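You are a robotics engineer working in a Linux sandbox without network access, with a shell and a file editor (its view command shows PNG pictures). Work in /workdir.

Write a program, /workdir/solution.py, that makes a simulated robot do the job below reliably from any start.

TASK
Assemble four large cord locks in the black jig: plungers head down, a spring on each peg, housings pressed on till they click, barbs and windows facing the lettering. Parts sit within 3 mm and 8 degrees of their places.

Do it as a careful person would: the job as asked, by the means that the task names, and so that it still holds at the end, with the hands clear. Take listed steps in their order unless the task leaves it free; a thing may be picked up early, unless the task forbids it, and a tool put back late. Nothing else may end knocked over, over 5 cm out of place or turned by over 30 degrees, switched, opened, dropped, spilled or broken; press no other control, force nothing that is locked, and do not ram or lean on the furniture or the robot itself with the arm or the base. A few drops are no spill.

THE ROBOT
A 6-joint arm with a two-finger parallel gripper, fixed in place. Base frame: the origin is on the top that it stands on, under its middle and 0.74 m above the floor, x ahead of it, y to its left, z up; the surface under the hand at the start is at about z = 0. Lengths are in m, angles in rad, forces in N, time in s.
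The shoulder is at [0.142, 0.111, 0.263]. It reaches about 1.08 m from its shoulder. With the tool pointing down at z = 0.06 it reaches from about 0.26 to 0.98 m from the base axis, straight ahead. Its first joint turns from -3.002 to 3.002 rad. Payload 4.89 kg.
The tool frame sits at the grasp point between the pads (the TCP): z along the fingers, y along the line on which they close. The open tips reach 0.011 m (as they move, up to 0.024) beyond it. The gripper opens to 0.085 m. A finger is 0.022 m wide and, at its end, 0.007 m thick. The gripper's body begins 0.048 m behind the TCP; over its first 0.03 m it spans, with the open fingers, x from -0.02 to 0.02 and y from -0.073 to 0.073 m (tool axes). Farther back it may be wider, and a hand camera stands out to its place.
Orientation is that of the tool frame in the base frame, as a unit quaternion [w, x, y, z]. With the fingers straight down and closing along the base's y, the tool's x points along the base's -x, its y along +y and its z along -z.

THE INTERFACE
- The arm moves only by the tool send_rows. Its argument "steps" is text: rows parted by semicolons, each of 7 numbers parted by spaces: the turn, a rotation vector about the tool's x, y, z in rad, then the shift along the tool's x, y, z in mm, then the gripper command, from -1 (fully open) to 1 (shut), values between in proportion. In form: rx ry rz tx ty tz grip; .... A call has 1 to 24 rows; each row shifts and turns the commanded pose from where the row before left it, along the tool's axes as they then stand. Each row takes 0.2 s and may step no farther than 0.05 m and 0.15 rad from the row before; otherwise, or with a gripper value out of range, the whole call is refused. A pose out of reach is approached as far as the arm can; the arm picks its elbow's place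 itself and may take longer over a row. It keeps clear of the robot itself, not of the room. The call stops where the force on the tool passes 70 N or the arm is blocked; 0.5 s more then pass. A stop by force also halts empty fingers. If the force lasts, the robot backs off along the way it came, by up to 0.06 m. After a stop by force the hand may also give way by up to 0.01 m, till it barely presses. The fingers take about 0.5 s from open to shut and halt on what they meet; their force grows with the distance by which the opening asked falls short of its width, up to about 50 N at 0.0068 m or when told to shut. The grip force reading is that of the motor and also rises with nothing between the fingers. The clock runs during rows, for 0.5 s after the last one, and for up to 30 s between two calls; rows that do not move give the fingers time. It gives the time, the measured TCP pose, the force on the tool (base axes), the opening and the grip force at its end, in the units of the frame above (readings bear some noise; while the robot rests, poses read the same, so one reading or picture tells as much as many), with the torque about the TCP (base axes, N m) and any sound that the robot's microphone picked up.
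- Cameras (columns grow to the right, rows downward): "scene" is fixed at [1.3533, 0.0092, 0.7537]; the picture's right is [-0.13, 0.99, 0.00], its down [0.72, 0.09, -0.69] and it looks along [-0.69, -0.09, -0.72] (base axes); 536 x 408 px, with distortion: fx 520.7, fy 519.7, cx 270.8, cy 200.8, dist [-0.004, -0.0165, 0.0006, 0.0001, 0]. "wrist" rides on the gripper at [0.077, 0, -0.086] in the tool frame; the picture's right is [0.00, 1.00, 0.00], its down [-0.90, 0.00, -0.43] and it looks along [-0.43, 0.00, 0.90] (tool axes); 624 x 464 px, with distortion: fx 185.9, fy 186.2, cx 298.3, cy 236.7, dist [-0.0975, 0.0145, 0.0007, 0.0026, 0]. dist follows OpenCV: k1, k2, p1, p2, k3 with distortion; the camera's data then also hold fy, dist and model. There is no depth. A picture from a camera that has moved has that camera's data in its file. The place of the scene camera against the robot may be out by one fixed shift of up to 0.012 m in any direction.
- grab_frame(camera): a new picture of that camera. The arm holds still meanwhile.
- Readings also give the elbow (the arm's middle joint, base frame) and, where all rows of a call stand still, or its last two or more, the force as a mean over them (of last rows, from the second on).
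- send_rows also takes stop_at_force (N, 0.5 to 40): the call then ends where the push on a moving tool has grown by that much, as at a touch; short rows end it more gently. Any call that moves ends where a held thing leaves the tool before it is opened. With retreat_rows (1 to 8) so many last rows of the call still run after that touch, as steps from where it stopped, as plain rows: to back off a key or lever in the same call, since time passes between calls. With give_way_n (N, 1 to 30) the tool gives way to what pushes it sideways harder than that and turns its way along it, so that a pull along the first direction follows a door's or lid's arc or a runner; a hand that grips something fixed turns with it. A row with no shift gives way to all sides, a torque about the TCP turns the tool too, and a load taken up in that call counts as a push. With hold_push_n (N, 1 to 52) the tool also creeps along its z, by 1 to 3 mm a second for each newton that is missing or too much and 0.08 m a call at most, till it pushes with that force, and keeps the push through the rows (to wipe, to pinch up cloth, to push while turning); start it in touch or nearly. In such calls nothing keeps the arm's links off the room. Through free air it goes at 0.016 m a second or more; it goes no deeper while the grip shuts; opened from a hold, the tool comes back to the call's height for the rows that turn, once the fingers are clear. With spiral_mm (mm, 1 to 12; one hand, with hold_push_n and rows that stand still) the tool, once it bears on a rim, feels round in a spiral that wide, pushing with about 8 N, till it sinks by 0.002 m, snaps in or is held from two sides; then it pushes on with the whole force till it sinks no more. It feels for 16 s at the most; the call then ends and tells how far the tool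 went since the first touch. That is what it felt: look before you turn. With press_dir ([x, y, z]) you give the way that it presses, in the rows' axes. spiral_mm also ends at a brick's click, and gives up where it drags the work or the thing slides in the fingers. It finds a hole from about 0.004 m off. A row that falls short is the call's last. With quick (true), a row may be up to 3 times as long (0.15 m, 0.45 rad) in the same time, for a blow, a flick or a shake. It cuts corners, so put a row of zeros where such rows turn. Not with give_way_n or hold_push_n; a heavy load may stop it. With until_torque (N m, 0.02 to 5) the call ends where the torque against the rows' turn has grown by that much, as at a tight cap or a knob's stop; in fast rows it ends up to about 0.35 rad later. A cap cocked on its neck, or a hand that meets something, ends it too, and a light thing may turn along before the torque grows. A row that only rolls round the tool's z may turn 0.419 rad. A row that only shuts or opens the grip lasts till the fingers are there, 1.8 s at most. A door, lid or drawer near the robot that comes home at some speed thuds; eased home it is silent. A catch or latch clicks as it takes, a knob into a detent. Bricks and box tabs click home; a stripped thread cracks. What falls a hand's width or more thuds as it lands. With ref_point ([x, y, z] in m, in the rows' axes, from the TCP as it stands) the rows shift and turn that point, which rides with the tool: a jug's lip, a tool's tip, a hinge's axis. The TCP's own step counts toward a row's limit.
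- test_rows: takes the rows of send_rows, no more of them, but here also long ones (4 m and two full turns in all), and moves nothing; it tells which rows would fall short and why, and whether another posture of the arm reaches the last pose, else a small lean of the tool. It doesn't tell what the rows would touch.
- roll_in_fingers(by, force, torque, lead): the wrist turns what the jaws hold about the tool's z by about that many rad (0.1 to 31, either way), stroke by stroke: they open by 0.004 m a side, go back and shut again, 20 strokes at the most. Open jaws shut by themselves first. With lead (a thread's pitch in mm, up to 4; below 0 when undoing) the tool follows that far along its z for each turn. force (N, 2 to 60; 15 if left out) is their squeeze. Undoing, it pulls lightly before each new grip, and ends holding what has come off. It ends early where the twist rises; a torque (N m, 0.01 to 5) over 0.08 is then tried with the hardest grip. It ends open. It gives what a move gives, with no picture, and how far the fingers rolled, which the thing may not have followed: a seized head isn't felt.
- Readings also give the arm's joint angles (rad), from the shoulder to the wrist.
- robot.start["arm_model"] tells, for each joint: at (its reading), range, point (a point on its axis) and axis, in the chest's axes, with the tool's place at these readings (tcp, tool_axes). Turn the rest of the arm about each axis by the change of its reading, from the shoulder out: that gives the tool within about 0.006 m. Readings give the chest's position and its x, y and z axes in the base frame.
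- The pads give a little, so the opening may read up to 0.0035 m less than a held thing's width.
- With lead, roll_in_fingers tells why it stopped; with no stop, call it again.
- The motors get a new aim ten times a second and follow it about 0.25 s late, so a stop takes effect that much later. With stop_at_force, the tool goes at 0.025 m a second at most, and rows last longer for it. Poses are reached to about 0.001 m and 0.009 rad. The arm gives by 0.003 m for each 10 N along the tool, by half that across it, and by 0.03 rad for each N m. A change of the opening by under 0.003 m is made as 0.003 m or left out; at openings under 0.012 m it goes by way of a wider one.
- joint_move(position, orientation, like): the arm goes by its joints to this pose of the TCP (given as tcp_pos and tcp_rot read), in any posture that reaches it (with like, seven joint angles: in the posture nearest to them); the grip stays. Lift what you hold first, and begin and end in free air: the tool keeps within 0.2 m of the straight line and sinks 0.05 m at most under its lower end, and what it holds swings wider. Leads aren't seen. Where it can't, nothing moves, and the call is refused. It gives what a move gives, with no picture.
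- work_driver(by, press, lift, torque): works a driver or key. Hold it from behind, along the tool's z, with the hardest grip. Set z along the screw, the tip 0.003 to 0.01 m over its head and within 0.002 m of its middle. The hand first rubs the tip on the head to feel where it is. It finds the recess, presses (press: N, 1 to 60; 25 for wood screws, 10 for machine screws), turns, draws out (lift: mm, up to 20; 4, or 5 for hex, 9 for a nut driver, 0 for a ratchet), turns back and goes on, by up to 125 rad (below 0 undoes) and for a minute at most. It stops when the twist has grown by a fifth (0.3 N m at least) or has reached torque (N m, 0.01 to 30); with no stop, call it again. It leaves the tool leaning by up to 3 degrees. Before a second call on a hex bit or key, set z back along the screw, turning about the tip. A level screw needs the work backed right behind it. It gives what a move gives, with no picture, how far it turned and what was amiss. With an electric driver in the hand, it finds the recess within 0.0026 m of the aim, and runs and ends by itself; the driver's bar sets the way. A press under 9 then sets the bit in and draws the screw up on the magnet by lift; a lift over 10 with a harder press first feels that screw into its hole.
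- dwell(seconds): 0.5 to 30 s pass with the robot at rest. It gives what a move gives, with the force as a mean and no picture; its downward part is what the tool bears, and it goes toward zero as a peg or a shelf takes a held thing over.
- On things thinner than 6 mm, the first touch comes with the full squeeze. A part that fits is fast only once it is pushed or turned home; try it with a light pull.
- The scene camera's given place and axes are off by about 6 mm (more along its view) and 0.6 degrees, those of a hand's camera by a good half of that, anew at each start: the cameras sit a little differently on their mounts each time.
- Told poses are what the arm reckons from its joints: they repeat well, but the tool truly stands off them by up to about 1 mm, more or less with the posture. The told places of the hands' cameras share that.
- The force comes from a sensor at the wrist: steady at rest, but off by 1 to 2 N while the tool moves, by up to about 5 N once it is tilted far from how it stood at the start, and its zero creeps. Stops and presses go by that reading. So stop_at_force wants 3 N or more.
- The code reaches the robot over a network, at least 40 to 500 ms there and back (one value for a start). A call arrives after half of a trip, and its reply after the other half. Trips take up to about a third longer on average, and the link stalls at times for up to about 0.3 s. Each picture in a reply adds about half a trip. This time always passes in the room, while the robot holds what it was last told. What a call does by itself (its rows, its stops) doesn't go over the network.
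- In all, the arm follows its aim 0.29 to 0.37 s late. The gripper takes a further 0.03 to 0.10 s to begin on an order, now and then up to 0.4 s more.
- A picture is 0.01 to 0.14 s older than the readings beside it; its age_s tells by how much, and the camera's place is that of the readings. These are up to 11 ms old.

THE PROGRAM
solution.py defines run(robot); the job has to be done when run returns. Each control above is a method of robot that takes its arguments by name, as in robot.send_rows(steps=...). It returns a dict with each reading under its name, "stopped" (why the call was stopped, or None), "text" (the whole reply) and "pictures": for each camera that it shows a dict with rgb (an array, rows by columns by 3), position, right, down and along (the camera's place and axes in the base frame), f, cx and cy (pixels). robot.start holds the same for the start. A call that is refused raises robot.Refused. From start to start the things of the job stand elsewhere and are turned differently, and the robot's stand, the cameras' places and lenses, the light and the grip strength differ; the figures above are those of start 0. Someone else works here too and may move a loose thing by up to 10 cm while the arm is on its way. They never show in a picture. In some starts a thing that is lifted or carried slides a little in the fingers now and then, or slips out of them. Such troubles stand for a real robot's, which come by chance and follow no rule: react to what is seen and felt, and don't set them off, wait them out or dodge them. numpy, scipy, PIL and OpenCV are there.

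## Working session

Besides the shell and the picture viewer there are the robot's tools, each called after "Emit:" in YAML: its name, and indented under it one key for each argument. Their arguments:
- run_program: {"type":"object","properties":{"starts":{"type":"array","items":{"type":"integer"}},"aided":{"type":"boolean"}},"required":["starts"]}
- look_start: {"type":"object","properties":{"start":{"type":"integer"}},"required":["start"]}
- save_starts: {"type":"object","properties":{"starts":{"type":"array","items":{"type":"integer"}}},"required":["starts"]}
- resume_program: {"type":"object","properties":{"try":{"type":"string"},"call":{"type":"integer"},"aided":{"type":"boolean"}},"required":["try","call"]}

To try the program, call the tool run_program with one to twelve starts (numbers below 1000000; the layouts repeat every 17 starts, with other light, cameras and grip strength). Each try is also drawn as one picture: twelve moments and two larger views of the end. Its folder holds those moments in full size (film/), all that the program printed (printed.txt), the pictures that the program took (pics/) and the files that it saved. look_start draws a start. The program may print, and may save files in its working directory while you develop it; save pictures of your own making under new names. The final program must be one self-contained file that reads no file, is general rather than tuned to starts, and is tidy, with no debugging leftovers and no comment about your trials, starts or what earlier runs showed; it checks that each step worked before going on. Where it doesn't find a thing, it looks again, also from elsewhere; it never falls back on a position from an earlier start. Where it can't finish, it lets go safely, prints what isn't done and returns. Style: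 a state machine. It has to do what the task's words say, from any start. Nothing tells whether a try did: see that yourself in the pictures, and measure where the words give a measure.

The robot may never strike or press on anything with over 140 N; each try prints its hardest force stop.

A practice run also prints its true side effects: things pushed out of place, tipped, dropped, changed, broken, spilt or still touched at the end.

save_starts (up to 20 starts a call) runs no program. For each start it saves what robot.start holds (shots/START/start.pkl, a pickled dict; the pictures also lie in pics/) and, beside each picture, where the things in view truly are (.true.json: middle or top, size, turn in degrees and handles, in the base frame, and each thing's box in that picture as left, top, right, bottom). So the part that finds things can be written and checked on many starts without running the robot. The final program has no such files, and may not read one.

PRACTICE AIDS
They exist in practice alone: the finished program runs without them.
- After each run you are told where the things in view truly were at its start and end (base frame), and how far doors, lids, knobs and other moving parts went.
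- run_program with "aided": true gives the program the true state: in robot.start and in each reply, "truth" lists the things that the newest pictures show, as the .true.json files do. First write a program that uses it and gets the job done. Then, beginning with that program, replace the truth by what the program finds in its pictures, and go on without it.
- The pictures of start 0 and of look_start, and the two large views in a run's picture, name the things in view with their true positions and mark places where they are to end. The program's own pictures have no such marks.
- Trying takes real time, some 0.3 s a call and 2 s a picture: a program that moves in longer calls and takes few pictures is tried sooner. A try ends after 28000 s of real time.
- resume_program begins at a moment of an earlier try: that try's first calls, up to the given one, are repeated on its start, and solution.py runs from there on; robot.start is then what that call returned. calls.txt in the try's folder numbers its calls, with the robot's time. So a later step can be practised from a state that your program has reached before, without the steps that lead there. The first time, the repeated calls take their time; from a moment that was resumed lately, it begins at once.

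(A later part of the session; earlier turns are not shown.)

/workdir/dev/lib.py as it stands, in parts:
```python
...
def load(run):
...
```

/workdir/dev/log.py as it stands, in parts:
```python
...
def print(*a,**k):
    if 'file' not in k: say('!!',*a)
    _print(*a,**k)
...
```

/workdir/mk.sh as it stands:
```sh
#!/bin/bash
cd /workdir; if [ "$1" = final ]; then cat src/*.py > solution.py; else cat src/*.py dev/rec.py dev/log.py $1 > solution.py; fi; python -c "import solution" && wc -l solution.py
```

View /tmp/end_a.png

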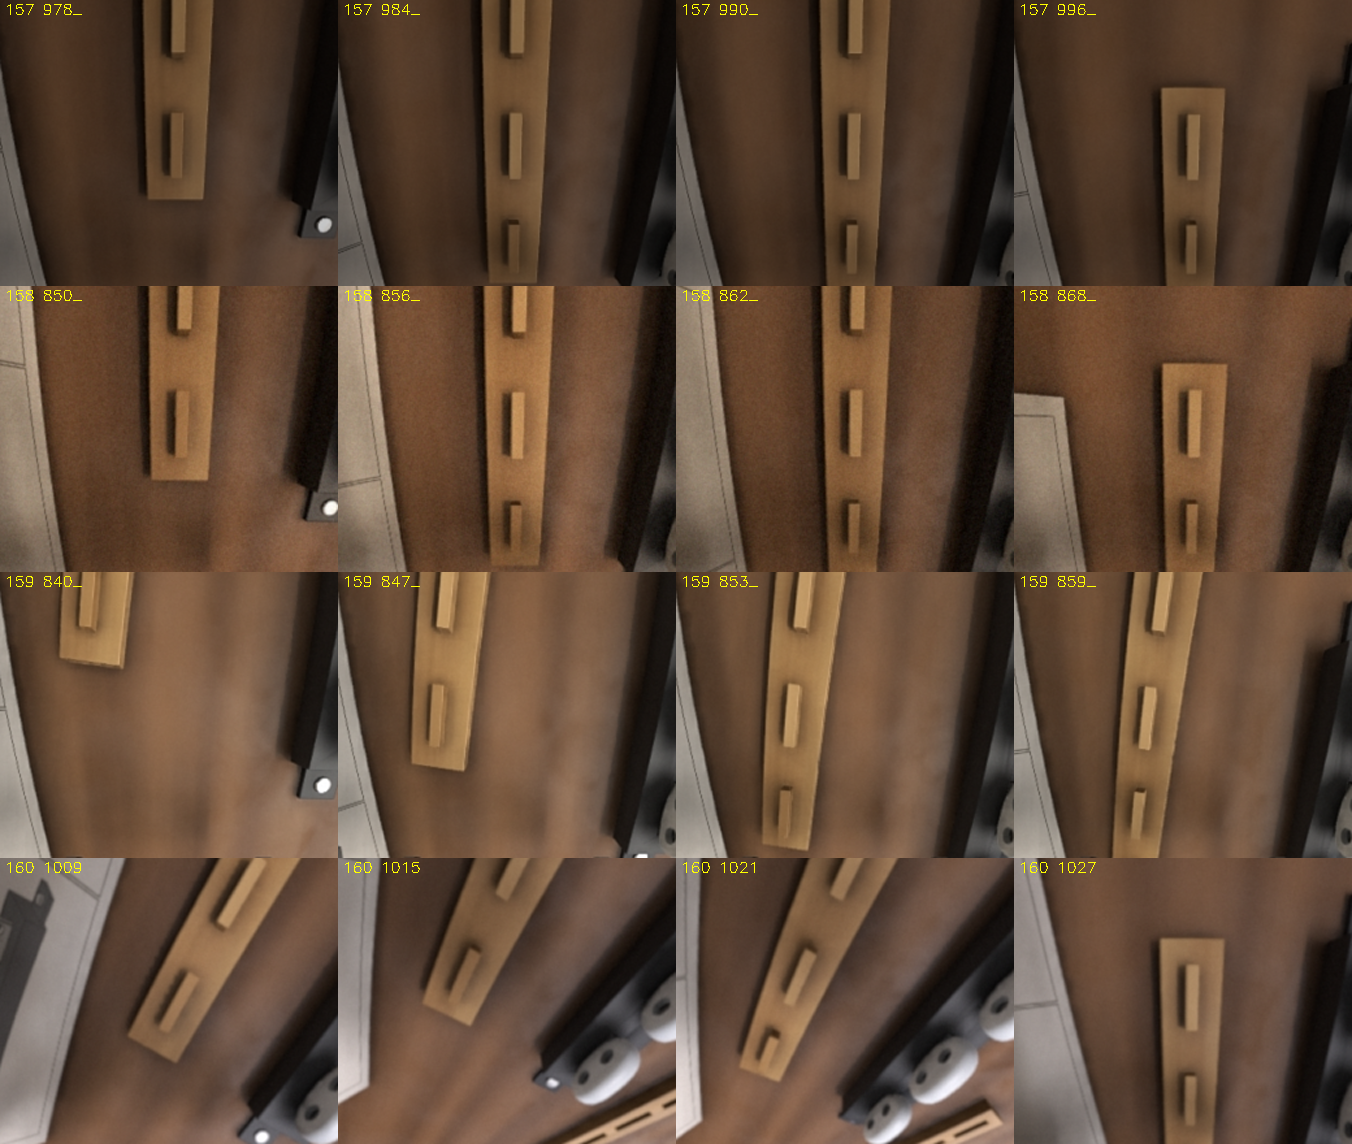

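```bash
cd /workdir; cat runs/069_start166/pics/998_wrist.json | head -c 700; echo; cat > /tmp/endtile.py <<'E'
import sys,glob,json,cv2,numpy as np
def proj(c,p):
    d=np.array(p)-c['position']; x,y,z=d@c['right'],d@c['down'],d@c['along']
    q,_=cv2.projectPoints(np.array([[x,y,z]]),np.zeros(3),np.zeros(3),np.array([[c['f'],0,c['cx']],[0,c.get('fy',c['f']),c['cy']],[0,0,1]]),np.array(c['dist'],float))
    return q[0,0],z
def tile(run,ends,out):
    rows=[]
    for s,(a,b) in ends.items():
        a,b=np.array(a),np.array(b); along=(b-a)/np.linalg.norm(b-a); side=np.array([-along[1],along[0],0])
        fs=sorted(glob.glob(f'runs/{run}_start{s}/pics/*wrist*.png'),key=lambda f:int(f.split('/')[-1].split('_')[0]))[-16:]
        cams=[json.load(open(f[:-4]+'.json')) for f in fs]
        ims=[]
        for sign in (1,-1):
          for k in range(4):
            p=np.r_[a+(b-a)*k/3,0.03]
            def sc(i):
                d=np.array(cams[i]['position'])-p; q,z=proj(cams[i],p)
                return sign*d@side/np.linalg.norm(d)-2*np.linalg.norm(d)-(9 if z<0.02 or not(30<q[0]<590 and 30<q[1]<300) else 0)
            i=max(range(len(fs)),key=sc); c=cams[i]
            e=np.array(c['position']); look=(p-e)/np.linalg.norm(p-e); r=np.cross(look,[0,0,1.]); r/=np.linalg.norm(r); dn=np.cross(look,r)
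            g=np.linspace(-0.03,0.03,165); P=p+g[None,:,None]*r+g[:,None,None]*dn
            d=P.reshape(-1,3)-e; cam=np.c_[d@c['right'],d@c['down'],d@c['along']]
            q,_=cv2.projectPoints(cam,np.zeros(3),np.zeros(3),np.array([[c['f'],0,c['cx']],[0,c.get('fy',c['f']),c['cy']],[0,0,1]]),np.array(c['dist'],float))
            q=q.reshape(165,165,2).astype(np.float32)
            im=cv2.remap(cv2.imread(fs[i]),q[...,0],q[...,1],cv2.INTER_CUBIC)
            im=(255*(im/max(im.max(),1))**0.7).astype(np.uint8)
            cv2.putText(im,f'{s} {k+1} {"+" if sign>0 else "-"}',(3,12),0,0.4,(0,255,255),1); ims.append(im)
        rows.append(np.hstack(ims))
    cv2.imwrite(out,np.vstack(rows))
E
cat > /tmp/e69.py <<'E'
exec(open('/tmp/endtile.py').read())
L=lambda x,y:((x,y),(x+0.156,y))
tile('069',{157:L(.625,-.245),158:L(.625,-.145),159:L(.575,-.295),160:L(.625,-.145),161:L(.625,-.145),162:L(.475,-.295)},'/tmp/end_a.png')
tile('069',{163:L(.625,-.245),164:((.509,.374),(.619,.484)),165:L(.575,-.145),166:L(.525,-.295),167:L(.625,-.245),168:L(.575,-.245)},'/tmp/end_b.png')
E
python /tmp/e69.py
```

```text
{"position": [0.7409, -0.172, 0.1438], "right": [0.9871, 0.1598, 0.0005], "down": [0.144, -0.8906, 0.4313], "along": [0.0694, -0.4258, -0.9022], "f": 185.9, "cx": 298.3, "cy": 236.7, "fy": 186.2, "dist": [-0.0975, 0.0145, 0.0007, 0.0026, 0], "model": "radial", "age_s": 0.039}
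```

View /tmp/end_a.png

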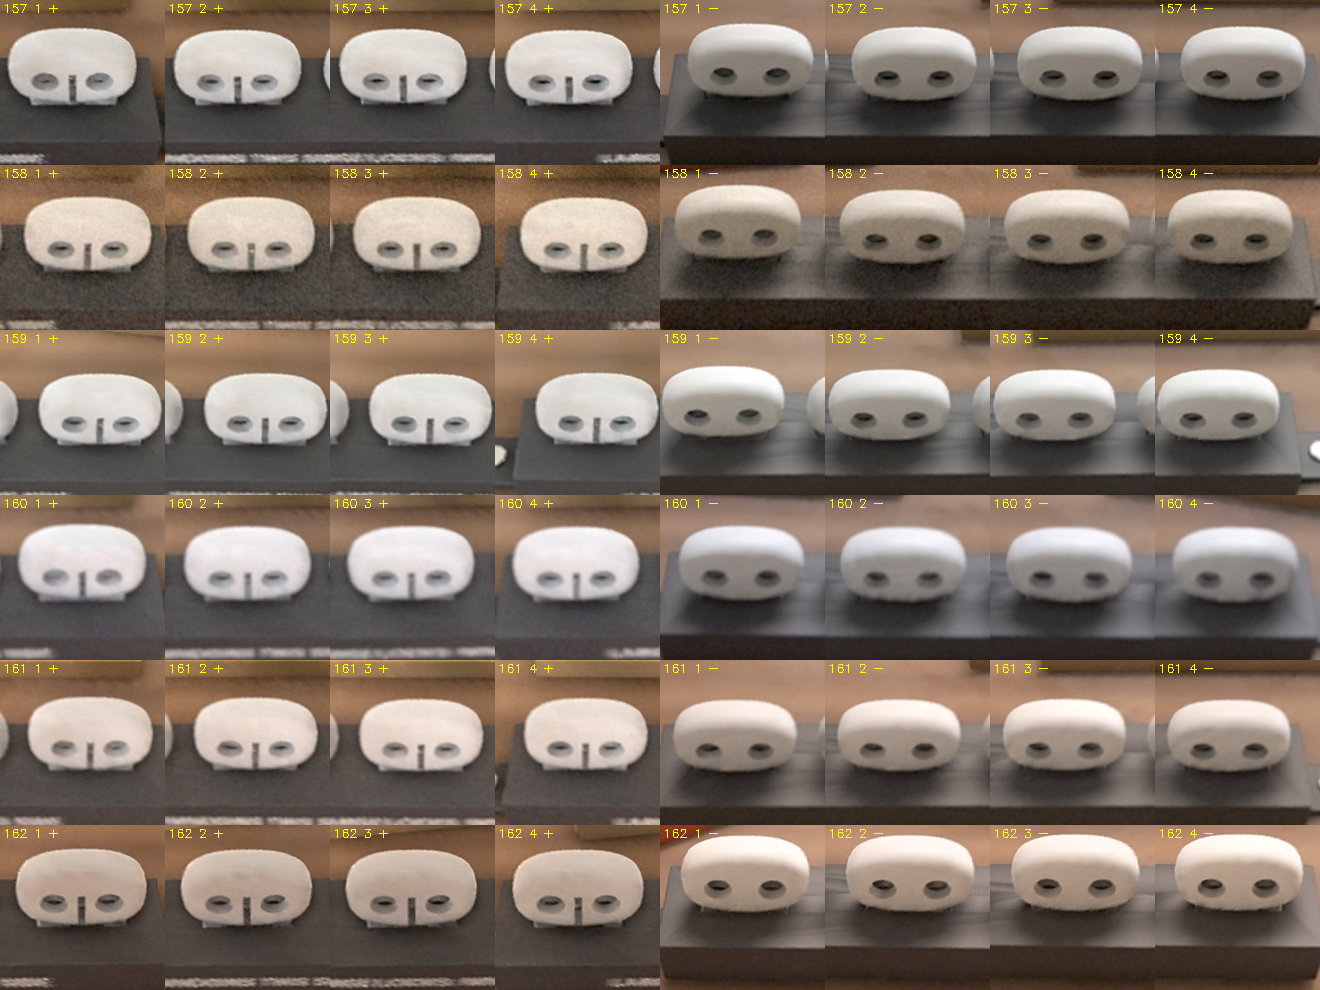

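View /tmp/end_b.png

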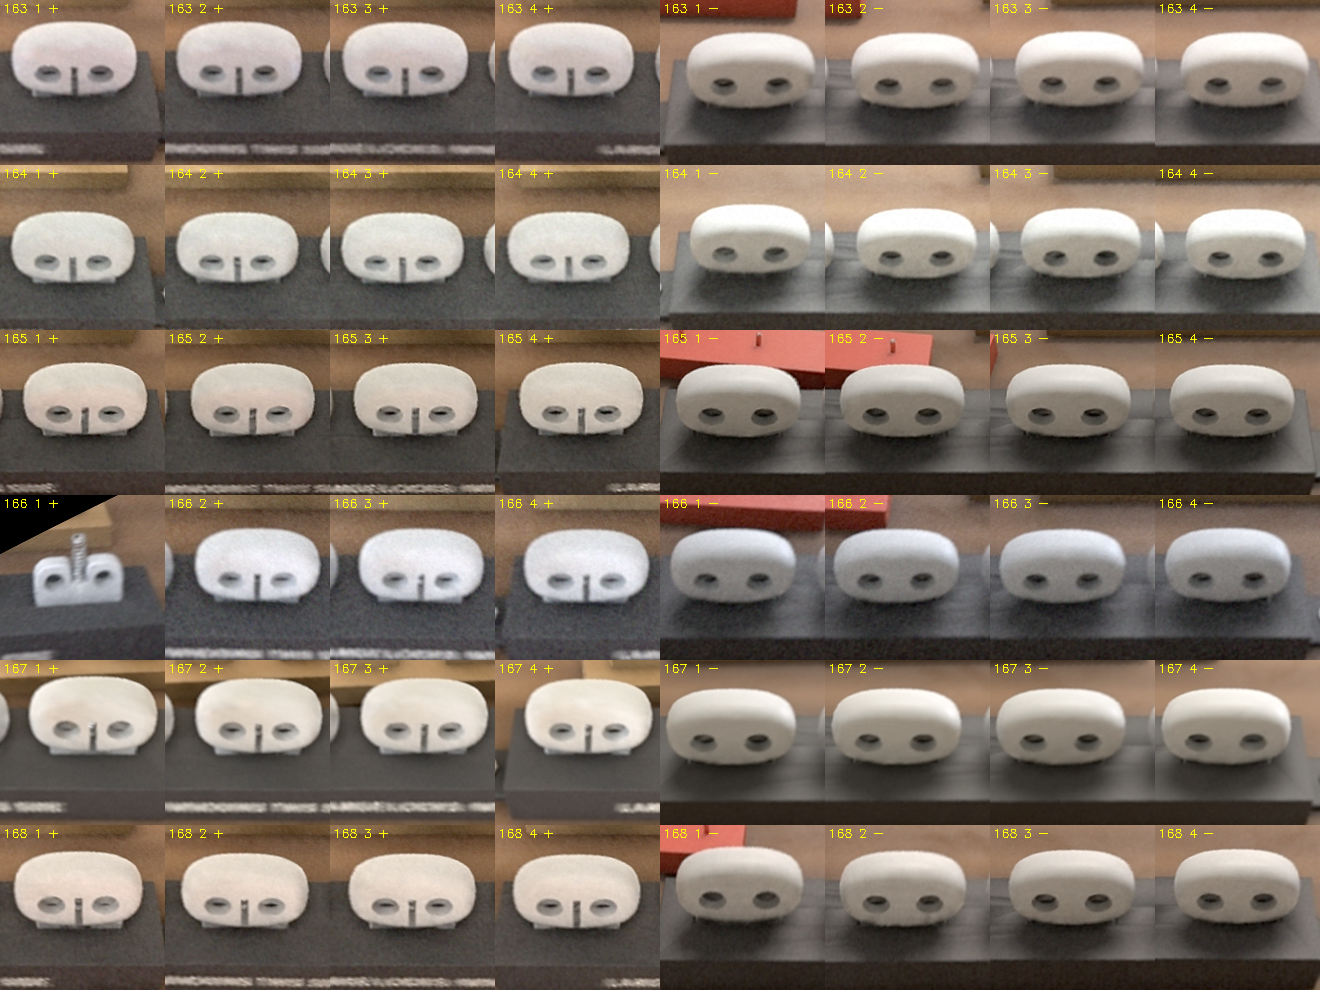

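```bash
cd /workdir; ls runs/069_start166/pics | grep png | sed 's/_.*//' | sort -n | tail -18 | tr '\n' ' '; echo; tail -42 runs/069_start166/calls.txt | cut -c1-60 | tr '\n' ';'; python - <<'E'
import glob,cv2,numpy as np
fs=sorted(glob.glob('/workdir/runs/069_start166/pics/*wrist*.png'),key=lambda f:int(f.split('/')[-1].split('_')[0]))[-16:]
ims=[]
for f in fs:
    im=cv2.resize(cv2.imread(f)[:300],None,fx=0.55,fy=0.55,interpolation=cv2.INTER_AREA); im=(255*(im/255)**0.7).astype(np.uint8)
    cv2.putText(im,f.split('/')[-1][:4],(4,14),0,0.5,(0,255,255),1); ims.append(im)
cv2.imwrite('/tmp/e166.png',np.vstack([np.hstack(ims[i:i+4]) for i in range(0,16,4)]))
E
```

```text
1122 1124 1129 1146 1148 1150 1169 1171 1173 1175 1177 1179 1181 1183 1185 1187 1189 1191 
1092 2473.4 s send_rows;1093 2475.2 s send_rows;1094 2476.9 s send_rows;1095 2478.6 s send_rows;1096 2480.3 s send_rows;1097 2482.0 s send_rows;1098 2483.8 s send_rows;1099 2486.8 s send_rows;1100 2490.1 s send_rows;1101 2494.7 s send_rows;1102 2496.0 s send_rows;1103 2497.3 s send_rows;1104 2498.9 s send_rows;1105 2500.6 s send_rows;1106 2503.7 s send_rows;1107 2504.0 s grab_frame;1108 2506.5 s send_rows;1109 2506.8 s grab_frame;1110 2509.3 s send_rows;1111 2509.6 s grab_frame;1112 2512.7 s send_rows;1113 2513.0 s grab_frame;1114 2515.6 s send_rows;1115 2515.8 s grab_frame;1116 2518.3 s send_rows;1117 2518.6 s grab_frame;1118 2521.7 s send_rows;1119 2522.0 s grab_frame;1120 2524.5 s send_rows;1121 2524.8 s grab_frame;1122 2527.3 s send_rows;1123 2527.6 s grab_frame;1124 2530.7 s send_rows;1125 2531.0 s grab_frame;1126 2533.5 s send_rows;1127 2533.8 s grab_frame;1128 2536.3 s send_rows;1129 2536.6 s grab_frame;1130 2538.2 s send_rows;1131 2539.6 s send_rows;1132 2540.9 s send_rows;1133 2542.4 s send_rows;
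```

View /tmp/e166.png

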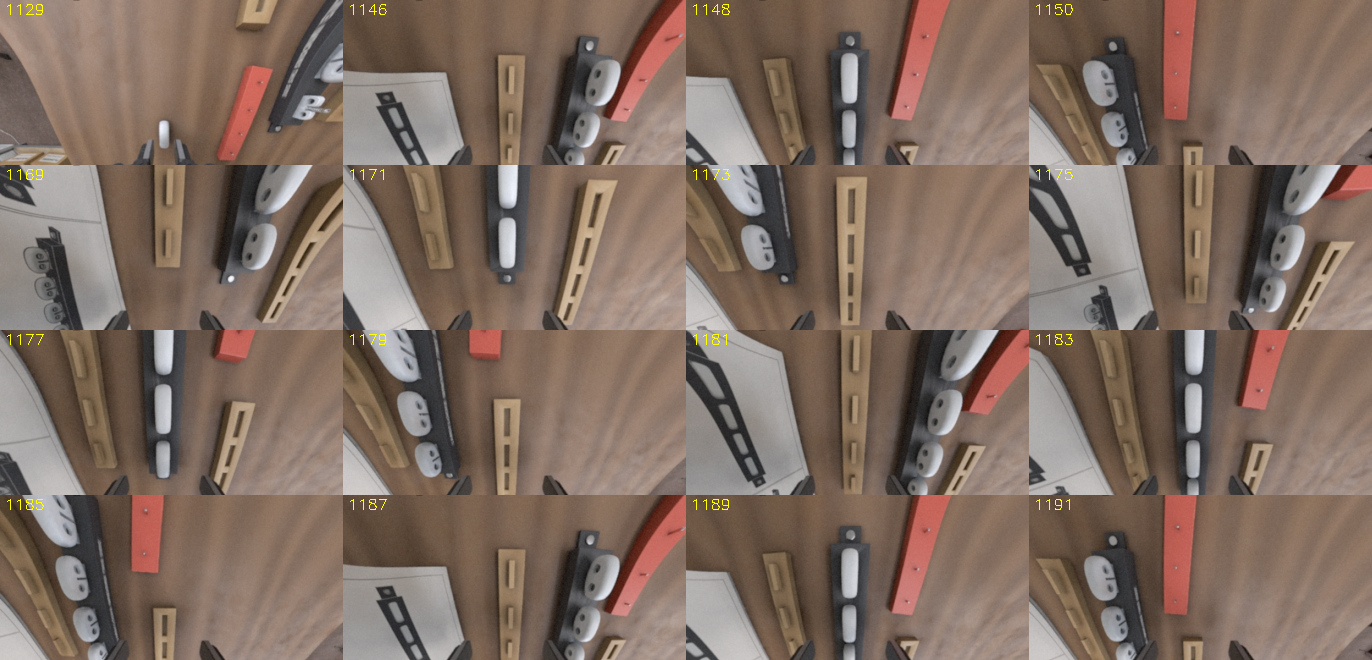

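```bash
cd /workdir; grep grab_frame runs/069_start166/calls.txt | awk '{printf "%s:%d ", $1,$2}' | fold -w 200 | head -9; ls runs/069_start166/pics | grep png | sed 's/_.*//' | sort -n | tr '\n' ' ' | fold -w 200 | head -5; python - <<'E'
import glob,cv2,numpy as np
fs=sorted(glob.glob('/workdir/runs/069_start166/film/*.png'))[2:8]
ims=[cv2.imread(f) for f in fs]; print(ims[0].shape)
h,w=ims[0].shape[:2]
ims=[cv2.resize(im[int(h*.3):int(h*.95),int(w*.2):int(w*.85)],(440,340),interpolation=cv2.INTER_CUBIC) for im in ims]
cv2.imwrite('/tmp/e166.png',np.vstack([np.hstack(ims[:3]),np.hstack(ims[3:])]))
E
```

```text
2:1 3:1 5:6 6:6 8:10 10:12 12:17 14:21 16:24 18:27 20:30 22:33 25:41 27:44 29:50 31:53 33:57 35:63 37:66 39:72 41:75 43:109 45:112 47:116 49:123 51:129 56:147 79:192 81:195 83:197 85:201 87:205 89:208
 94:222 112:261 114:265 116:268 118:273 120:276 122:280 124:302 126:305 128:310 132:336 147:371 149:374 151:378 153:385 155:390 159:398 182:450 184:454 186:457 188:461 190:465 192:468 194:493 196:497 
198:500 200:507 202:512 204:520 206:523 208:529 210:533 212:538 214:541 216:545 218:548 220:551 222:554 224:557 227:565 229:568 231:571 234:583 238:596 240:599 242:620 244:624 246:627 264:696 266:699 
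268:703 270:706 272:709 274:712 277:720 279:723 281:728 283:731 285:734 287:738 289:741 291:744 293:748 295:751 297:754 299:757 301:760 303:763 306:803 308:809 310:820 312:824 316:842 318:846 320:849 
324:865 345:912 347:915 349:919 354:933 372:972 374:978 376:981 381:996 422:1086 424:1090 426:1093 428:1096 430:1099 432:1103 435:1110 437:1113 439:1118 441:1121 443:1124 445:1128 447:1132 449:1135 45
1:1138 453:1141 455:1144 457:1148 459:1151 461:1154 463:1184 465:1187 467:1190 469:1193 471:1196 473:1199 475:1202 477:1205 479:1207 481:1211 483:1213 485:1216 487:1219 489:1222 491:1225 493:1227 497:
1234 499:1237 501:1241 503:1244 505:1247 507:1250 510:1258 512:1261 514:1266 516:1269 518:1272 520:1276 522:1280 524:1282 526:1286 528:1289 530:1292 532:1296 534:1299 536:1302 538:1326 540:1329 542:13
31 544:1335 546:1338 548:1340 550:1344 552:1346 554:1349 556:1353 558:1356 560:1360 564:1368 582:1405 584:1408 586:1411 588:1414 590:1416 592:1419 625:1485 627:1487 629:1490 631:1494 633:1498 635:1502
 637:1504 639:1507 668:1566 670:1569 672:1571 674:1575 676:1577 678:1580 710:1644 712:1646 714:1649 716:1652 718:1655 720:1658 754:1727 756:1729 758:1732 760:1736 762:1740 764:1746 766:1753 769:1761 7
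000 000 002 003 005 006 008 011 013 016 018 021 023 026 030 032 035 037 040 043 045 048 050 053 055 058 061 063 070 097 099 101 104 106 108 114 135 137 139 142 144 146 149 151 153 158 175 177 179 181 
183 188 213 215 217 220 222 224 227 229 231 233 235 238 240 242 244 246 248 250 253 255 257 259 262 264 266 270 274 276 279 281 283 303 305 307 309 311 313 316 318 320 323 325 327 329 331 333 335 337 
339 341 343 347 349 351 353 358 360 362 366 388 390 392 397 416 418 420 426 468 470 472 474 476 479 482 484 486 488 490 492 494 496 498 500 502 504 506 508 511 513 515 517 519 521 523 525 527 529 531 
533 535 537 539 541 545 547 549 551 554 556 559 561 563 565 567 569 571 573 575 577 579 581 583 585 588 590 592 594 596 598 600 602 604 606 608 610 614 633 635 637 639 641 643 677 679 681 683 685 687 
689 691 721 723 725 727 729 731 764 766 768 770 772 774 809 811 813 815 817 819 821 824 828 847 849 851 856 873 875 877 893 895 897 900 902 904 906 909 913 934 936 938 943 962 964 966 983 985 988 990 
(400, 640, 3)
```

View /tmp/e166.png

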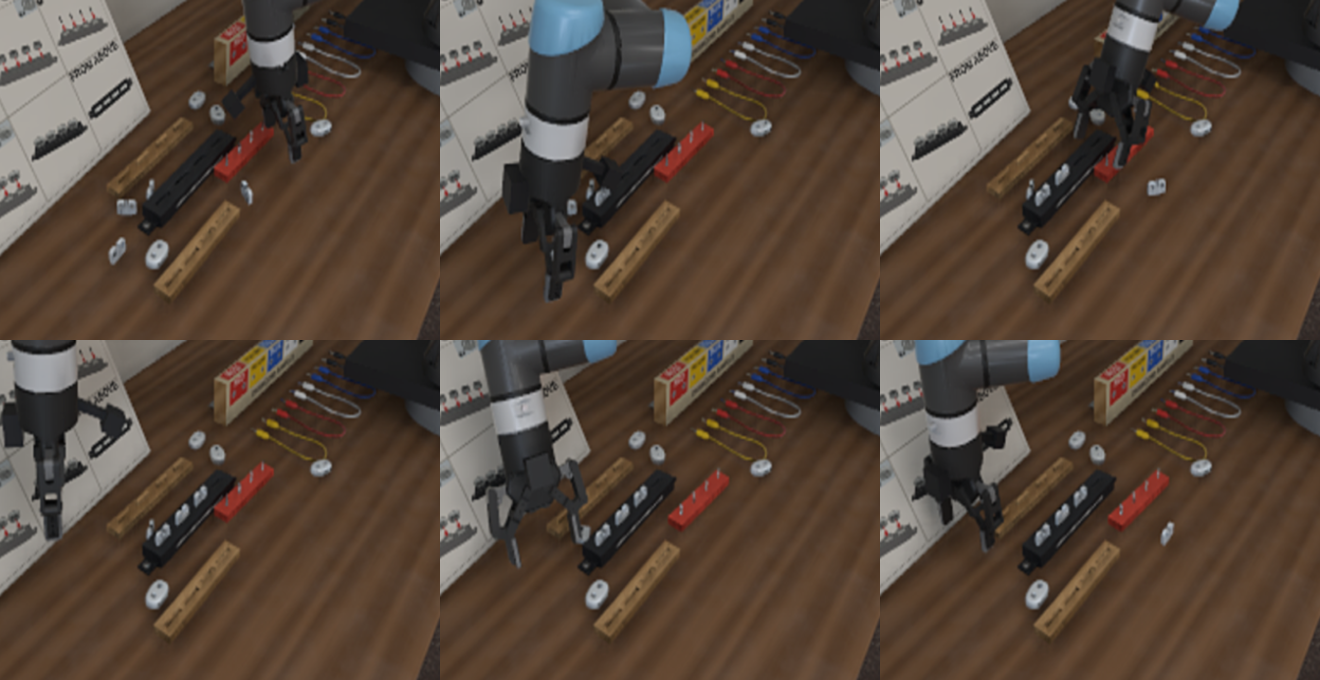

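```bash
cd /workdir; cp solution.py /tmp/solution_final2.py; cat dev/log.py | head -90; for d in runs/*_start{13,115,132,149,200,217,166}; do [ -f $d/calls.txt ] && echo $d $(wc -l < $d/calls.txt) $(cat $d/printed.txt | head -3 | cut -c1-80 | tr '\n' '|'); done; ./mk.sh
```

```text
def _wrap(cls,name,before=None,after=None):
    f=getattr(cls,name)
    def g(self,*a,**k):
        if before: before(self,*a,**k)
        r=f(self,*a,**k)
        if after: after(self,r,*a,**k)
        return r
    setattr(cls,name,g)
G={}
def say(*a): print('%4d %4.0f'%(G['R'].calls,G['R'].last['t']),*a,file=G['log'],flush=True)
def near(kind,p):
    T=[t for t in G['R'].truth or [] if t['name']=='large lock '+kind]
    if not T: return 'no truth'
    t=min(T,key=lambda t:np.linalg.norm(p-t['centre'])); return 'true %s y%d t%d d%s'%(np.round(np.array(t['centre'])*1000).astype(int),t['yaw'],t['tilt'],np.round((t['centre']-p)/MM,1))
def mid(shape,pose): return carry(pose,[0,0,.0016 if shape is PLUNGER else 0])
for n in [s.name.lower() for s in State]:
    _wrap(Job,n,before=lambda j,n=n:(setattr(G['R'],'tag','%s%d'%(n,G['R'].calls)),say('==',n,j.lock and j.bench.locks.index(j.lock),j.part and j.part.shape.name) if n not in('choose','inspect','check') else 0))
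_wrap(Job,'calibrate',after=lambda j,r:say('jig',show(j.bench.jig.pose),'mount',show(j.worker.mount.offset),[(p.shape.name[0],round(float(p.merit),2)) for p in j.bench.loose]))
_wrap(Job,'calibrate',after=lambda j,r:setattr(G['R'],'ready',True))
_wrap(Job,'survey',after=lambda j,r:say([(p.shape.name[0],round(float(p.merit),2),*np.round(p.place[:2]/MM).astype(int).tolist()) for p in j.bench.loose]))
_wrap(Scout,'inspect',after=lambda w,p,_:say('insp',p.shape.name,show(p.pose),'%.2f'%p.merit,'lead %.1f'%G.get('lead',0),'gr %.0f'%(p.ground/MM),near(p.shape.name,mid(p.shape,p.pose))) if p else say('insp NONE for',_.shape.name,show(_.pose),'%.2f'%_.merit))
_rm=read_marks
def read_marks(*a): G['lead']=_rm(*a); return G['lead']
_fp=fit_pose
def fit_pose(*a,**k): G['fit']=_fp(*a,**k); return G['fit']
def _gr(w,p,g):
    t=g.tool(p.pose); say('pick w%.1f o%.1f'%(g.width/MM,g.opening/MM),'tilt %.0f'%(slant(-t[:3,2])/DEG),'camz %.2f'%t[2,0],'held',show(g.held),'under %.1f'%(underside(t,g.width)/MM))
def _inhand(w,tag):
    if not G['R'].truth: return
    p,g=w.load; G['R'].tag='hand_'+tag; v=w.snap(); G['R'].shots[-1].update(held=g.held.copy(),kind=p.shape.name); pose=w.arm.pose@g.held
    say('  ',tag,'w %.1f'%(w.arm.width/MM),show(pose),near(p.shape.name,mid(p.shape,pose)))
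_wrap(Worker,'pick',before=_gr,after=lambda w,r,p,g:_inhand(w,'lifted'))
_wrap(Worker,'carry_to',after=lambda w,r,t:_inhand(w,'carried'))
_wrap(Worker,'still_there',after=lambda w,r,p:say('   there',r,'%.2f'%G['fit'].agreement,(G['fit'].place-p.place)/MM))
_wrap(Arm,'feel',after=lambda a,r,goal,*x,**k:say('   feel left %.1f'%(r/MM),'under %.1f'%(underside(a.pose,max(a.opening,round(a.width,3)))/MM),'xy',gap(goal,a.pose)[:2]/MM,'F',a.force,a.reading.get('heard') or '') if r else 0)
_wrap(Arm,'push',after=lambda a,r,f,*w:say('   push',f,'under %.1f'%(underside(a.pose,0)/MM),a.force,a.reading.get('heard')))
_wrap(Arm,'follow',after=lambda a,r,*x,**k:say('   STOP',a.reading['stopped'],[l for l in a.reading['text'].split('\n') if 'reach' in l],'w %.1f'%(a.width/MM),a.reading.get('heard')) if not r and ('stop_at_force' not in k or 'force on the tool chang' not in str(a.reading['stopped'])) else (say('   heard',a.reading['heard']) if a.reading.get('heard') else 0))
_wrap(Worker,'sits_well',after=lambda w,r,p,seat:say('seated',p.shape.name,r,show(inverse(seat)@p.pose),'%.2f'%p.agreement,'lead %.1f'%G['lead'],near(p.shape.name,mid(p.shape,p.pose))))
_print=print
def print(*a,**k):
    if 'file' not in k: say('!!',*a)
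    _print(*a,**k)
def run(robot):
    R=G['R']=Rec(robot); G['log']=open('log.txt','w'); job=Job(R); job.MOST_SETBACKS=SETBACKS; job.troubles=job.troubles[:2]; t=time.process_time()
    try: job.run()
    finally:
        b=job.bench; print('clicked',sum(l.clicked for l in b.locks),'setbacks',job.setbacks,'cpu %d'%(time.process_time()-t))
        print('calls',R.calls,'pics',len(R.shots),'t %d'%R.last['t']); R.save(mount=job.worker.mount.offset,jig=b.jig and b.jig.pose,area=job.worker.area,walls=[(w.pose,w.half) for w in b.walls],start={k:v for k,v in robot.start.items() if k!='pictures'})
SETBACKS=14
_wrap(Bench,'route',after=lambda b,r,s,g,o,ov:say('   route under %.0f %.0f'%(underside(r[0],o)/MM,underside(r[1],o)/MM),'len %.0f'%(apart(s[:3,3],g[:3,3])/MM)) if ov and r else 0)
runs/008_start13 27
runs/019_start13 121 True 2|map 45.6 8 3 [0.82 0.82 0.83 0.64 0.46 0.74 0.41 0.55 0.42 0.59 0.35 0.41]|letter -0.20 [602.9 -293.8 0.0 | 0.1 0.0 0.0] [5.2 -0.2 4.6 | 0.0 0.1 -0.1]|
runs/021_start13 378 stand_up: stopped on the way|fit: the spring is not in the fingers as it should be|survey: row 18 steps farther than a row can; nothing moved|
runs/023_start13 689 fit: stopped on the way|clicked 4 setbacks 1 cpu 78|calls 689 pics 165 t 1328|
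runs/042_start115 704 inspect: the housing is not where it was seen|clicked 4 setbacks 1 cpu 127|calls 704 pics 162 t 1473|
runs/056_start132 912 move: the housing has moved|clicked 4 setbacks 1 cpu 157|calls 912 pics 204 t 1925|
runs/064_start149 788
runs/052_start200 2042 fit: the part has slipped from the fingers|move: the part has slipped from the fingers|move: the part has slipped from the fingers|
runs/062_start217 1563 fit: the part has slipped from the fingers|fit: the part has slipped from the fingers|move: the part has slipped from the fingers|
runs/069_start166 1133 fit: the plunger does not go in|take_off: the plunger does not sit as it should|
2597 solution.py
```

Emit:
run_program:
  starts: [166]
  aided: true

```text
start 166: the program ran to its end; ended at 1784 s after 829 calls; force stops 0; side effects: none; picture: runs/070_start166/film.png
truly, at the start (base frame, m): large lock plunger middle [0.788, -0.297, 0.012], turned 3.0 degrees; large lock plunger middle [0.721, -0.34, 0.012], turned -54.0 degrees; large lock plunger middle [0.673, -0.329, 0.012], turned -153.0 degrees; large lock plunger middle [0.578, -0.196, 0.012], turned -122.0 degrees; large lock spring middle [0.438, -0.248, 0.023], turned 177.0 degrees; large lock housing middle [0.445, -0.348, 0.007], turned 51.0 degrees; large lock housing middle [0.754, -0.247, 0.007], turned 9.0 degrees; large lock housing middle [0.433, -0.408, 0.007], turned -171.0 degrees; large lock housing middle [0.356, -0.163, 0.007], turned -26.0 degrees; plunger rack middle [0.708, -0.2, 0.007], turned 180.0 degrees; spring rack middle [0.495, -0.251, 0.011], turned 177.0 degrees
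truly, at the end (base frame, m): large lock housing middle [0.577, -0.295, 0.037], turned -179.0 degrees; large lock housing middle [0.681, -0.295, 0.037], turned -180.0 degrees; large lock housing middle [0.525, -0.295, 0.037], turned -180.0 degrees; large lock housing middle [0.628, -0.295, 0.037], turned -180.0 degrees; plunger rack middle [0.708, -0.2, 0.007], turned 180.0 degrees; spring rack middle [0.495, -0.251, 0.011], turned 177.0 degrees; housing rack middle [0.603, -0.385, 0.011], turned 180.0 degrees; yellow cord tip middle [0.335, -0.314, 0.006], turned 180.0 degrees; yellow drawcord middle [0.315, -0.228, 0.003]; leaflet middle [0.728, -0.551, 0.133], turned -177.0 degrees; red drawcord middle [0.228, -0.228, 0.003]; red cord tip middle [0.208, -0.314, 0.006], turned -180.0 degrees
clicked 4 setbacks 0 cpu 172
calls 829 pics 209 t 1783
```

```bash
cd /workdir; grep -v "route\|feel\|lifted\|carried\|there\|push" runs/070_start166/log.txt | head -42 | cut -c1-200
```

```text
   0    0 == find_jig None None
  10   13 == calibrate None None
  41   77 jig [602.4 -295.2 0.0 | -179.6 0.0 0.0] mount [0.5 2.9 0.7 | -0.0 -0.2 -0.0] [('s', 0.9), ('s', 0.9), ('s', 0.9), ('s', 0.9), ('h', 0.83), ('h', 0.8), ('h', 0.8), ('h', 0.81), ('p', 0.73), (
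  47  118 insp plunger [577.1 -196.3 10.7 | -121.6 0.0 0.0] 0.75 lead 1.3 gr 0 true [ 578 -196   12] y-122 t0 d[ 0.9  0.3 -0.3]
  47  118 == fit 0 plunger
  47  118 pick w6.5 o18.5 tilt 0 camz 0.00 held [0.0 0.0 27.5 | 0.0 0.0 180.0] under 13.9
  77  178 seated plunger True [-0.4 0.8 -0.2 | -0.0 0.0 3.0] 0.71 lead 1.7 true [ 681 -295   28] y-180 t0 d[ 0.3  0.4 -0.2]
  83  189 NEW pin rack [1.275, -0.19, 0.012] -180.0 0
  83  189 insp plunger [787.5 -296.9 10.7 | 3.2 0.0 0.0] 0.74 lead 1.9 gr 0 true [ 788 -297   12] y3 t0 d[ 0.5 -0.1 -0.3]
  83  189 == fit 1 plunger
  83  189 pick w6.5 o18.5 tilt 0 camz 0.00 held [0.0 0.0 27.5 | 0.0 0.0 180.0] under 14.0
 110  246 seated plunger True [0.5 -0.3 -0.2 | -0.2 -0.1 -2.3] 0.75 lead 2.7 true [ 628 -295   28] y-180 t0 d[ 0.1 -0.2 -0.1]
 116  259 insp plunger [720.2 -340.2 10.5 | -53.7 0.0 0.0] 0.63 lead 2.1 gr 0 true [ 721 -340   12] y-54 t0 d[ 0.8  0.2 -0.1]
 116  259 == fit 2 plunger
 116  259 pick w6.5 o18.5 tilt 0 camz 0.00 held [0.0 0.0 27.5 | 0.0 0.0 180.0] under 13.7
 142  326 seated plunger True [-0.2 -0.8 -0.1 | -0.1 -0.4 -3.3] 0.76 lead 3.0 true [ 577 -295   28] y-180 t0 d[ 0.4 -0.2 -0.2]
 148  338 insp plunger [672.5 -329.1 10.7 | -152.5 0.0 0.0] 0.66 lead 2.6 gr 0 true [ 673 -329   12] y-153 t0 d[ 0.5  0.1 -0.3]
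 162  400 insp NONE for plunger [594.1 -273.6 13.2 | -26.9 29.5 138.2] 0.43
 162  400 == survey 3 None
 164  408 NEW red cord tip [0.208, -0.314, 0.006] -180.0 90
 164  408 NEW white cord tip [0.163, -0.314, 0.006] 180.0 90
 164  408 NEW white cord tip [0.122, -0.314, 0.006] -180.0 90
 166  411 NEW white drawcord [0.143, -0.228, 0.003] None None
 194  474 NEW blue bridge [1.29, -0.033, 0.025] -180.0 0
 196  477 [('s', 0.9, 551, -255), ('s', 0.9, 513, -253), ('s', 0.9, 476, -251), ('s', 0.9, 438, -248), ('h', 0.77, 433, -408), ('h', 0.8, 356, -163), ('h', 0.83, 754, -247), ('h', 0.79, 445, -348), ('
 202  506 insp plunger [672.3 -329.5 10.8 | -152.5 0.0 0.0] 0.66 lead 1.8 gr 0 true [ 673 -329   12] y-153 t0 d[ 0.7  0.5 -0.4]
 202  506 == move 3 plunger
 202  506 pick w6.5 o12.0 tilt 45 camz 0.71 held [1.6 0.0 31.8 | 180.0 45.0 180.0] under 7.3
 224  575 NEW large lock plunger [0.539, -0.158, 0.012] -119.0 0
 228  584 insp plunger [538.1 -157.9 10.9 | -118.8 0.0 0.0] 0.75 lead 1.3 gr 0 true [ 539 -158   12] y-119 t0 d[ 0.9 -0.1 -0.5]
 228  584 == fit 3 plunger
 228  584 pick w6.5 o18.5 tilt 0 camz 0.00 held [0.0 0.0 27.5 | 0.0 0.0 180.0] under 14.1
 274  674 seated plunger True [0.2 -1.0 0.0 | 0.1 -0.1 -3.1] 0.72 lead 3.0 true [ 524 -295   28] y-179 t0 d[-0.1 -0.2 -0.4]
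 280  683 insp spring [551.4 -254.7 23.0 | -93.4 0.0 0.0] 0.90 lead 3.0 gr 14 true [ 552 -254   23] y177 t0 d[0.6 0.7 0. ]
 280  683 == fit 0 spring
 280  683 pick w4.3 o16.3 tilt 0 camz 0.00 held [0.0 0.0 25.2 | 180.0 0.0 180.0] under 24.0
 312  745 seated spring True [0.0 0.0 0.0 | 180.0 0.0 0.0] 1.00 lead 3.0 true [ 680 -295   62] y-89 t1 d[-0.7  0.4 23.5]
 320  757 seated plunger True [-0.5 0.3 0.0 | -0.3 -0.2 -2.2] 0.69 lead 1.2 true [ 681 -295   28] y180 t0 d[ 0.1 -0.  -0.4]
 326  766 insp spring [513.0 -252.5 23.0 | -93.3 0.0 0.0] 0.90 lead 1.2 gr 14 true [ 514 -252   23] y177 t0 d[1.  0.5 0. ]
 326  766 == fit 1 spring
 326  766 pick w4.3 o16.3 tilt 0 camz 0.00 held [0.0 0.0 25.2 | 180.0 0.0 180.0] under 24.0
 350  815 seated spring True [0.0 0.0 0.0 | 180.0 0.0 0.0] 1.00 lead 1.2 true [ 627 -295   61] y-90 t1 d[-0.9 -0.3 22.5]
```

```bash
cd /workdir; cat dev/lib.py; cat dev/rec.py | head -40; grep -n "^SURE\|^LIKELY\|SURE, \|LIKELY, " src/*.py | head -4; grep -n "^ 196\|^  41" runs/070_start166/log.txt | cut -c1-700
```

```text
import glob,pickle,json,sys,time
for f in sorted(glob.glob('/workdir/src/*.py')): exec(compile(open(f).read(),f,'exec'))
def loadpic(f):
    d=json.load(open(f[:-4]+'.json')); d={k:(np.array(v) if isinstance(v,list) else v) for k,v in d.items()}
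    d['rgb']=cv2.imread(f)[:,:,::-1].copy(); return d
def tile(ims,cols,out='/tmp/m.png'):
    ims=[np.clip(i,0,255).astype(np.uint8) for i in ims]; ims=[i if i.ndim==3 else np.dstack([i]*3) for i in ims]
    h=max(i.shape[0] for i in ims);w=max(i.shape[1] for i in ims)
    ims=[cv2.copyMakeBorder(i,0,h-i.shape[0],0,w-i.shape[1],0) for i in ims]
    while len(ims)%cols: ims.append(ims[0]*0)
    cv2.imwrite(out,np.vstack([np.hstack(ims[i:i+cols]) for i in range(0,len(ims),cols)])[:,:,::-1])
np.set_printoptions(precision=2,suppress=True,linewidth=160)
def he0():
    m=Mount(); x=np.load('/workdir/dev/he0.npy'); m.correct(np.r_[x[3:],x[:3]]); return m
def pv(f,m,op=0.085): return View(pickle.load(open(f,'rb'))['pictures']['wrist'],m,op)
def overlay(view,items,size=300,pad=8,boxes=(),center=None,gamma=1):
    E=[find_edges(view,s,p,0.0015,boxes) for s,p in items]
    uv=np.vstack([view.project(e.points) for e in E]) if center is None else view.project(center)
    if len(uv)==0: return np.zeros((size,size,3),np.uint8)
    lo=np.clip(uv.min(0)-pad,0,None);hi=np.minimum(uv.max(0)+pad,view.rgb.shape[1::-1]);sc=size/max((hi-lo).max(),1)
    M=np.array([[sc,0,-lo[0]*sc],[0,sc,-lo[1]*sc]])
    im=cv2.warpAffine((255*(view.rgb/255)**gamma).astype(np.uint8),M,tuple(np.maximum(((hi-lo)*sc).astype(int),1).tolist()),flags=cv2.INTER_CUBIC)
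    for e in E:
        for p,q,w in zip(view.project(e.points),view.project(e.points+e.offset[:,None]*e.outward),e.weight):
            a=tuple(((p-lo)*sc).round().astype(int).tolist());b=tuple(((q-lo)*sc).round().astype(int).tolist())
            if w>.2: cv2.line(im,a,b,(255,0,255),1)
            cv2.circle(im,a,1,(0,255,0) if w>.2 else (255,0,0),-1)
    return im
def show(p): return '[%s | %s]'%(' '.join('%.2f'%v for v in p[:3,3]/MM),' '.join('%.1f'%v for v in Rotation.from_matrix(p[:3,:3]).as_euler('ZYX',degrees=True)))
STARTS=(0,1,3,6,9,11,13,14,15)
def dataset(s):
    d=pickle.load(open(f'/workdir/runs/008_start{s}/data.pkl','rb')); m=Mount()
    return d,m,{x['name']:View(x['pic'],m,0.085) for x in d['shots']}
def shots(run):
    return {x['name']:x for x in pickle.load(open(glob.glob(f'/workdir/runs/{run}*/data.pkl')[0],'rb'))}
def crop(x,c=(298,290),r=70,sc=4):
    im=x['pic']['rgb'] if isinstance(x,dict) else x
    im=np.asarray(im)[max(c[1]-r,0):c[1]+r,max(c[0]-r,0):c[0]+r]
    return cv2.resize(im,None,fx=sc,fy=sc,interpolation=cv2.INTER_CUBIC)
def drawbox(im,view,box,sc=1,col=(0,255,0),off=(0,0)):
    import itertools
    C=np.array(list(itertools.product((-1,1),repeat=3)))
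    for a in C:
        for b in C:
            if np.abs(a-b).sum()==2 and tuple(a)<tuple(b):
                uv=view.project(carry(box.pose,np.linspace(a,b,12)*box.half)); uv=uv[uv[:,0]>-900]
                if len(uv)>1: cv2.polylines(im,[(((uv-off)+.5)*sc).astype(np.int32)],False,col,1)
def truthparts(d):
    out=[]
    for t in d['truth']:
        if t['name']=='large lock plunger' and t['tilt']==0: out.append((PLUNGER,on_table(*t['centre'][:2],t['yaw']*DEG,.01075)))
        if t['name']=='large lock housing' and t['tilt']==90 and t['centre'][2]<.0075: out.append((HOUSING,on_table(*t['centre'][:2],t['yaw']*DEG,.007)@turn(EX*np.pi/2)))
    return out
def calibrated(s):
    import os
    d,m,V=dataset(s); f=f'/workdir/dev/cal{s}.pkl'
    if os.path.exists(f): m.offset,jig=pickle.load(open(f,'rb')); return d,m,V,jig
    cv=[V[k] for k in ('c0','c1','c2','c3','c4','c5')]
    plan=Plan(d['jig'],(-.17,-.08),(.17,.08),2*MM)
    sc,p=find_block(JIG,plan,cv[:3],heading(d['jig'])+np.arange(-8,9,2)*DEG)
    things=[[JIG,p,spread_of(10,.2,.05,5)]]
    calibrate(m,things,cv+[V['s1'],V['s2']],(8,6,4,3,2,1.5,1.5,1,1))
    things+=[[sh,p,spread_of(3,.2,1,5)] for sh,p in truthparts(d)]
    calibrate(m,things,list(V.values()),(3,2,1.5,1,1,1))
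    pickle.dump((m.offset,things[0][1]),open(f,'wb')); return d,m,V,things[0][1]
def load(run):
    d=pickle.load(open(glob.glob(f'/workdir/runs/{run}/data.pkl')[0],'rb')); m=Mount(); m.offset=d['mount']
    if glob.glob(f'/workdir/runs/{run}/cal.pkl'): m.offset,d['jig']=pickle.load(open(f'/workdir/runs/{run}/cal.pkl','rb'))
    for x in d['shots']: x['view']=View(x['pic'],m,x['read']['gripper_width'])
    d['m']=m; T={}
    for x in d['shots']:
        if x['name'] in('high','over','jig'):
            for t in x['truth'] or []: T[(t['name'],tuple(t['centre']))]=t
    d['truth']=list(T.values()); return d
def vs(d,*names): return [x['view'] for x in d['shots'] if x['name'] in names]
class FakeRobot:
    def __init__(s,d): s.start=d['start']
def scout(d):
    sc=Scout(FakeRobot(d)); sc.mount=d['m']; sc.area=d['area']; sc.bench.jig=Thing(JIG,d['jig'])
    sc.bench.walls=[Box(p,-h,h) for p,h in d['walls']]; return sc
def judge(th,truth):
    T=[t for t in truth if t['name'] in('large lock plunger','large lock housing')]
    t=min(T,key=lambda t:np.linalg.norm(th.place-t['centre'])); c=carry(th.pose,[0,0,.0016 if th.shape is PLUNGER else 0])
    tilt=np.degrees(np.arccos(np.clip(th.pose[2,2],-1,1)))
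    ok=th.shape.name in t['name'] and np.linalg.norm(c-t['centre'])<.0025 and min(abs(tilt-t['tilt']),abs(180-tilt-t['tilt']) if th.shape is HOUSING else 99)<7
    return ok,'%s %.2f(%.2f) d%s tilt %.0f/%d %s'%(th.shape.name[0].upper(),th.merit,th.agreement,np.round((c-t['centre'])/MM,1),tilt,t['tilt'],t['name'][11]),np.linalg.norm(c-t['centre'])
def vcrop(v,c,r=.03,size=200,gain=1):
    uv=v.project(np.array([c,c+v.pose[:3,0]*r])); k=np.linalg.norm(uv[1]-uv[0]); sc=size/2/k
    M=np.array([[sc,0,size/2-uv[0,0]*sc],[0,sc,size/2-uv[0,1]*sc]]); return cv2.warpAffine(v.rgb*gain,M,(size,size),flags=cv2.INTER_CUBIC)
def groups(d):
    g={}
    for x in d['shots']: g.setdefault(x['name'],[]).append(x)
    return g
def springs_of(d):
    T={}
    for x in d['shots']:
        if x['name']=='after':
            for t in x['truth']:
                if t['name']=='large lock spring': T[tuple(np.round(t['centre'],2))]=t
    return list(T.values())
def topmap(sc,V,extra=(),out='/tmp/m.png'):
    b=sc.bench; plan=sc.table_plan(1*MM); P=plan.at(0)
    im=np.dstack([np.nan_to_num(mosaic(V,'light',P)[1])]*3); im=np.clip(im/np.percentile(im,97),0,1)**.6*255; im=np.ascontiguousarray(im.astype(np.uint8))
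    def px(p): q=(carry(inverse(plan.pose),p)[...,:2]-plan.low)/plan.pitch; return q
    for p,q in zip(b.clutter,px(b.clutter)): cv2.circle(im,(int(q[0]),int(q[1])),1,(255,0,0) if p[2]>.02 else (255,255,0),-1)
    for q in px(b.spots): cv2.circle(im,(int(q[0]),int(q[1])),1,(0,255,0),-1)
    for p,col in extra:
        q=px(p); cv2.circle(im,(int(q[0]),int(q[1])),4,col,-1)
    cv2.imwrite(out,im[:,:,::-1])


# ---- development recorder
import pickle, time, warnings; warnings.simplefilter("ignore")
np.set_printoptions(precision=2,suppress=True,linewidth=170)
def show(p): return '[%s | %s]'%(' '.join('%.1f'%v for v in p[:3,3]/MM),' '.join('%.1f'%v for v in Rotation.from_matrix(p[:3,:3]).as_euler('ZYX',degrees=True)))
MAXCALLS=2200
class Rec:
    def __init__(s,robot):
        s.r=robot; s.start=robot.start; s.Refused=robot.Refused; s.shots=[]; s.tag=''; s.last=robot.start; s.truth=robot.start.get('truth'); s.calls=0; s.known=[]; s.ready=False
    def send_rows(s,**k):
        if s.calls>MAXCALLS: raise RuntimeError('call cap')
        s.last=s.r.send_rows(**k); s.calls+=1; return s.last
    def grab_frame(s,**k):
        r=s.r.grab_frame(**k); s.truth=r.get('truth'); s.calls+=1
        s.shots.append(dict(name=s.tag,pic=r['pictures'][k['camera']],truth=s.truth,call=s.calls,read={a:b for a,b in s.last.items() if a not in('truth','pictures','text')}))
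        for t in s.truth or []:
            if not any(n==t['name'] and np.linalg.norm(np.subtract(c,t['centre']))<.004 for n,c in s.known):
                if s.ready and not s.tag.startswith('hand') and (t['centre'][2]<.026 or 'lock' not in t['name']): say('NEW',t['name'],t['centre'],t.get('yaw'),t.get('tilt'))
                s.known.append((t['name'],t['centre']))
        return r
    def __getattr__(s,n): return getattr(s.r,n)
    def save(s,**extra): pickle.dump(dict(shots=s.shots,**extra),open('data.pkl','wb'))
src/d_shapes.py:333:LIKELY, SURE = 0.58, 0.7
3:  41   77 jig [602.4 -295.2 0.0 | -179.6 0.0 0.0] mount [0.5 2.9 0.7 | -0.0 -0.2 -0.0] [('s', 0.9), ('s', 0.9), ('s', 0.9), ('s', 0.9), ('h', 0.83), ('h', 0.8), ('h', 0.8), ('h', 0.81), ('p', 0.73), ('p', 0.71), ('p', 0.7), ('p', 0.71), ('p', 0.43)]
38: 196  477 [('s', 0.9, 551, -255), ('s', 0.9, 513, -253), ('s', 0.9, 476, -251), ('s', 0.9, 438, -248), ('h', 0.77, 433, -408), ('h', 0.8, 356, -163), ('h', 0.83, 754, -247), ('h', 0.79, 445, -348), ('p', 0.7, 673, -330)]
```

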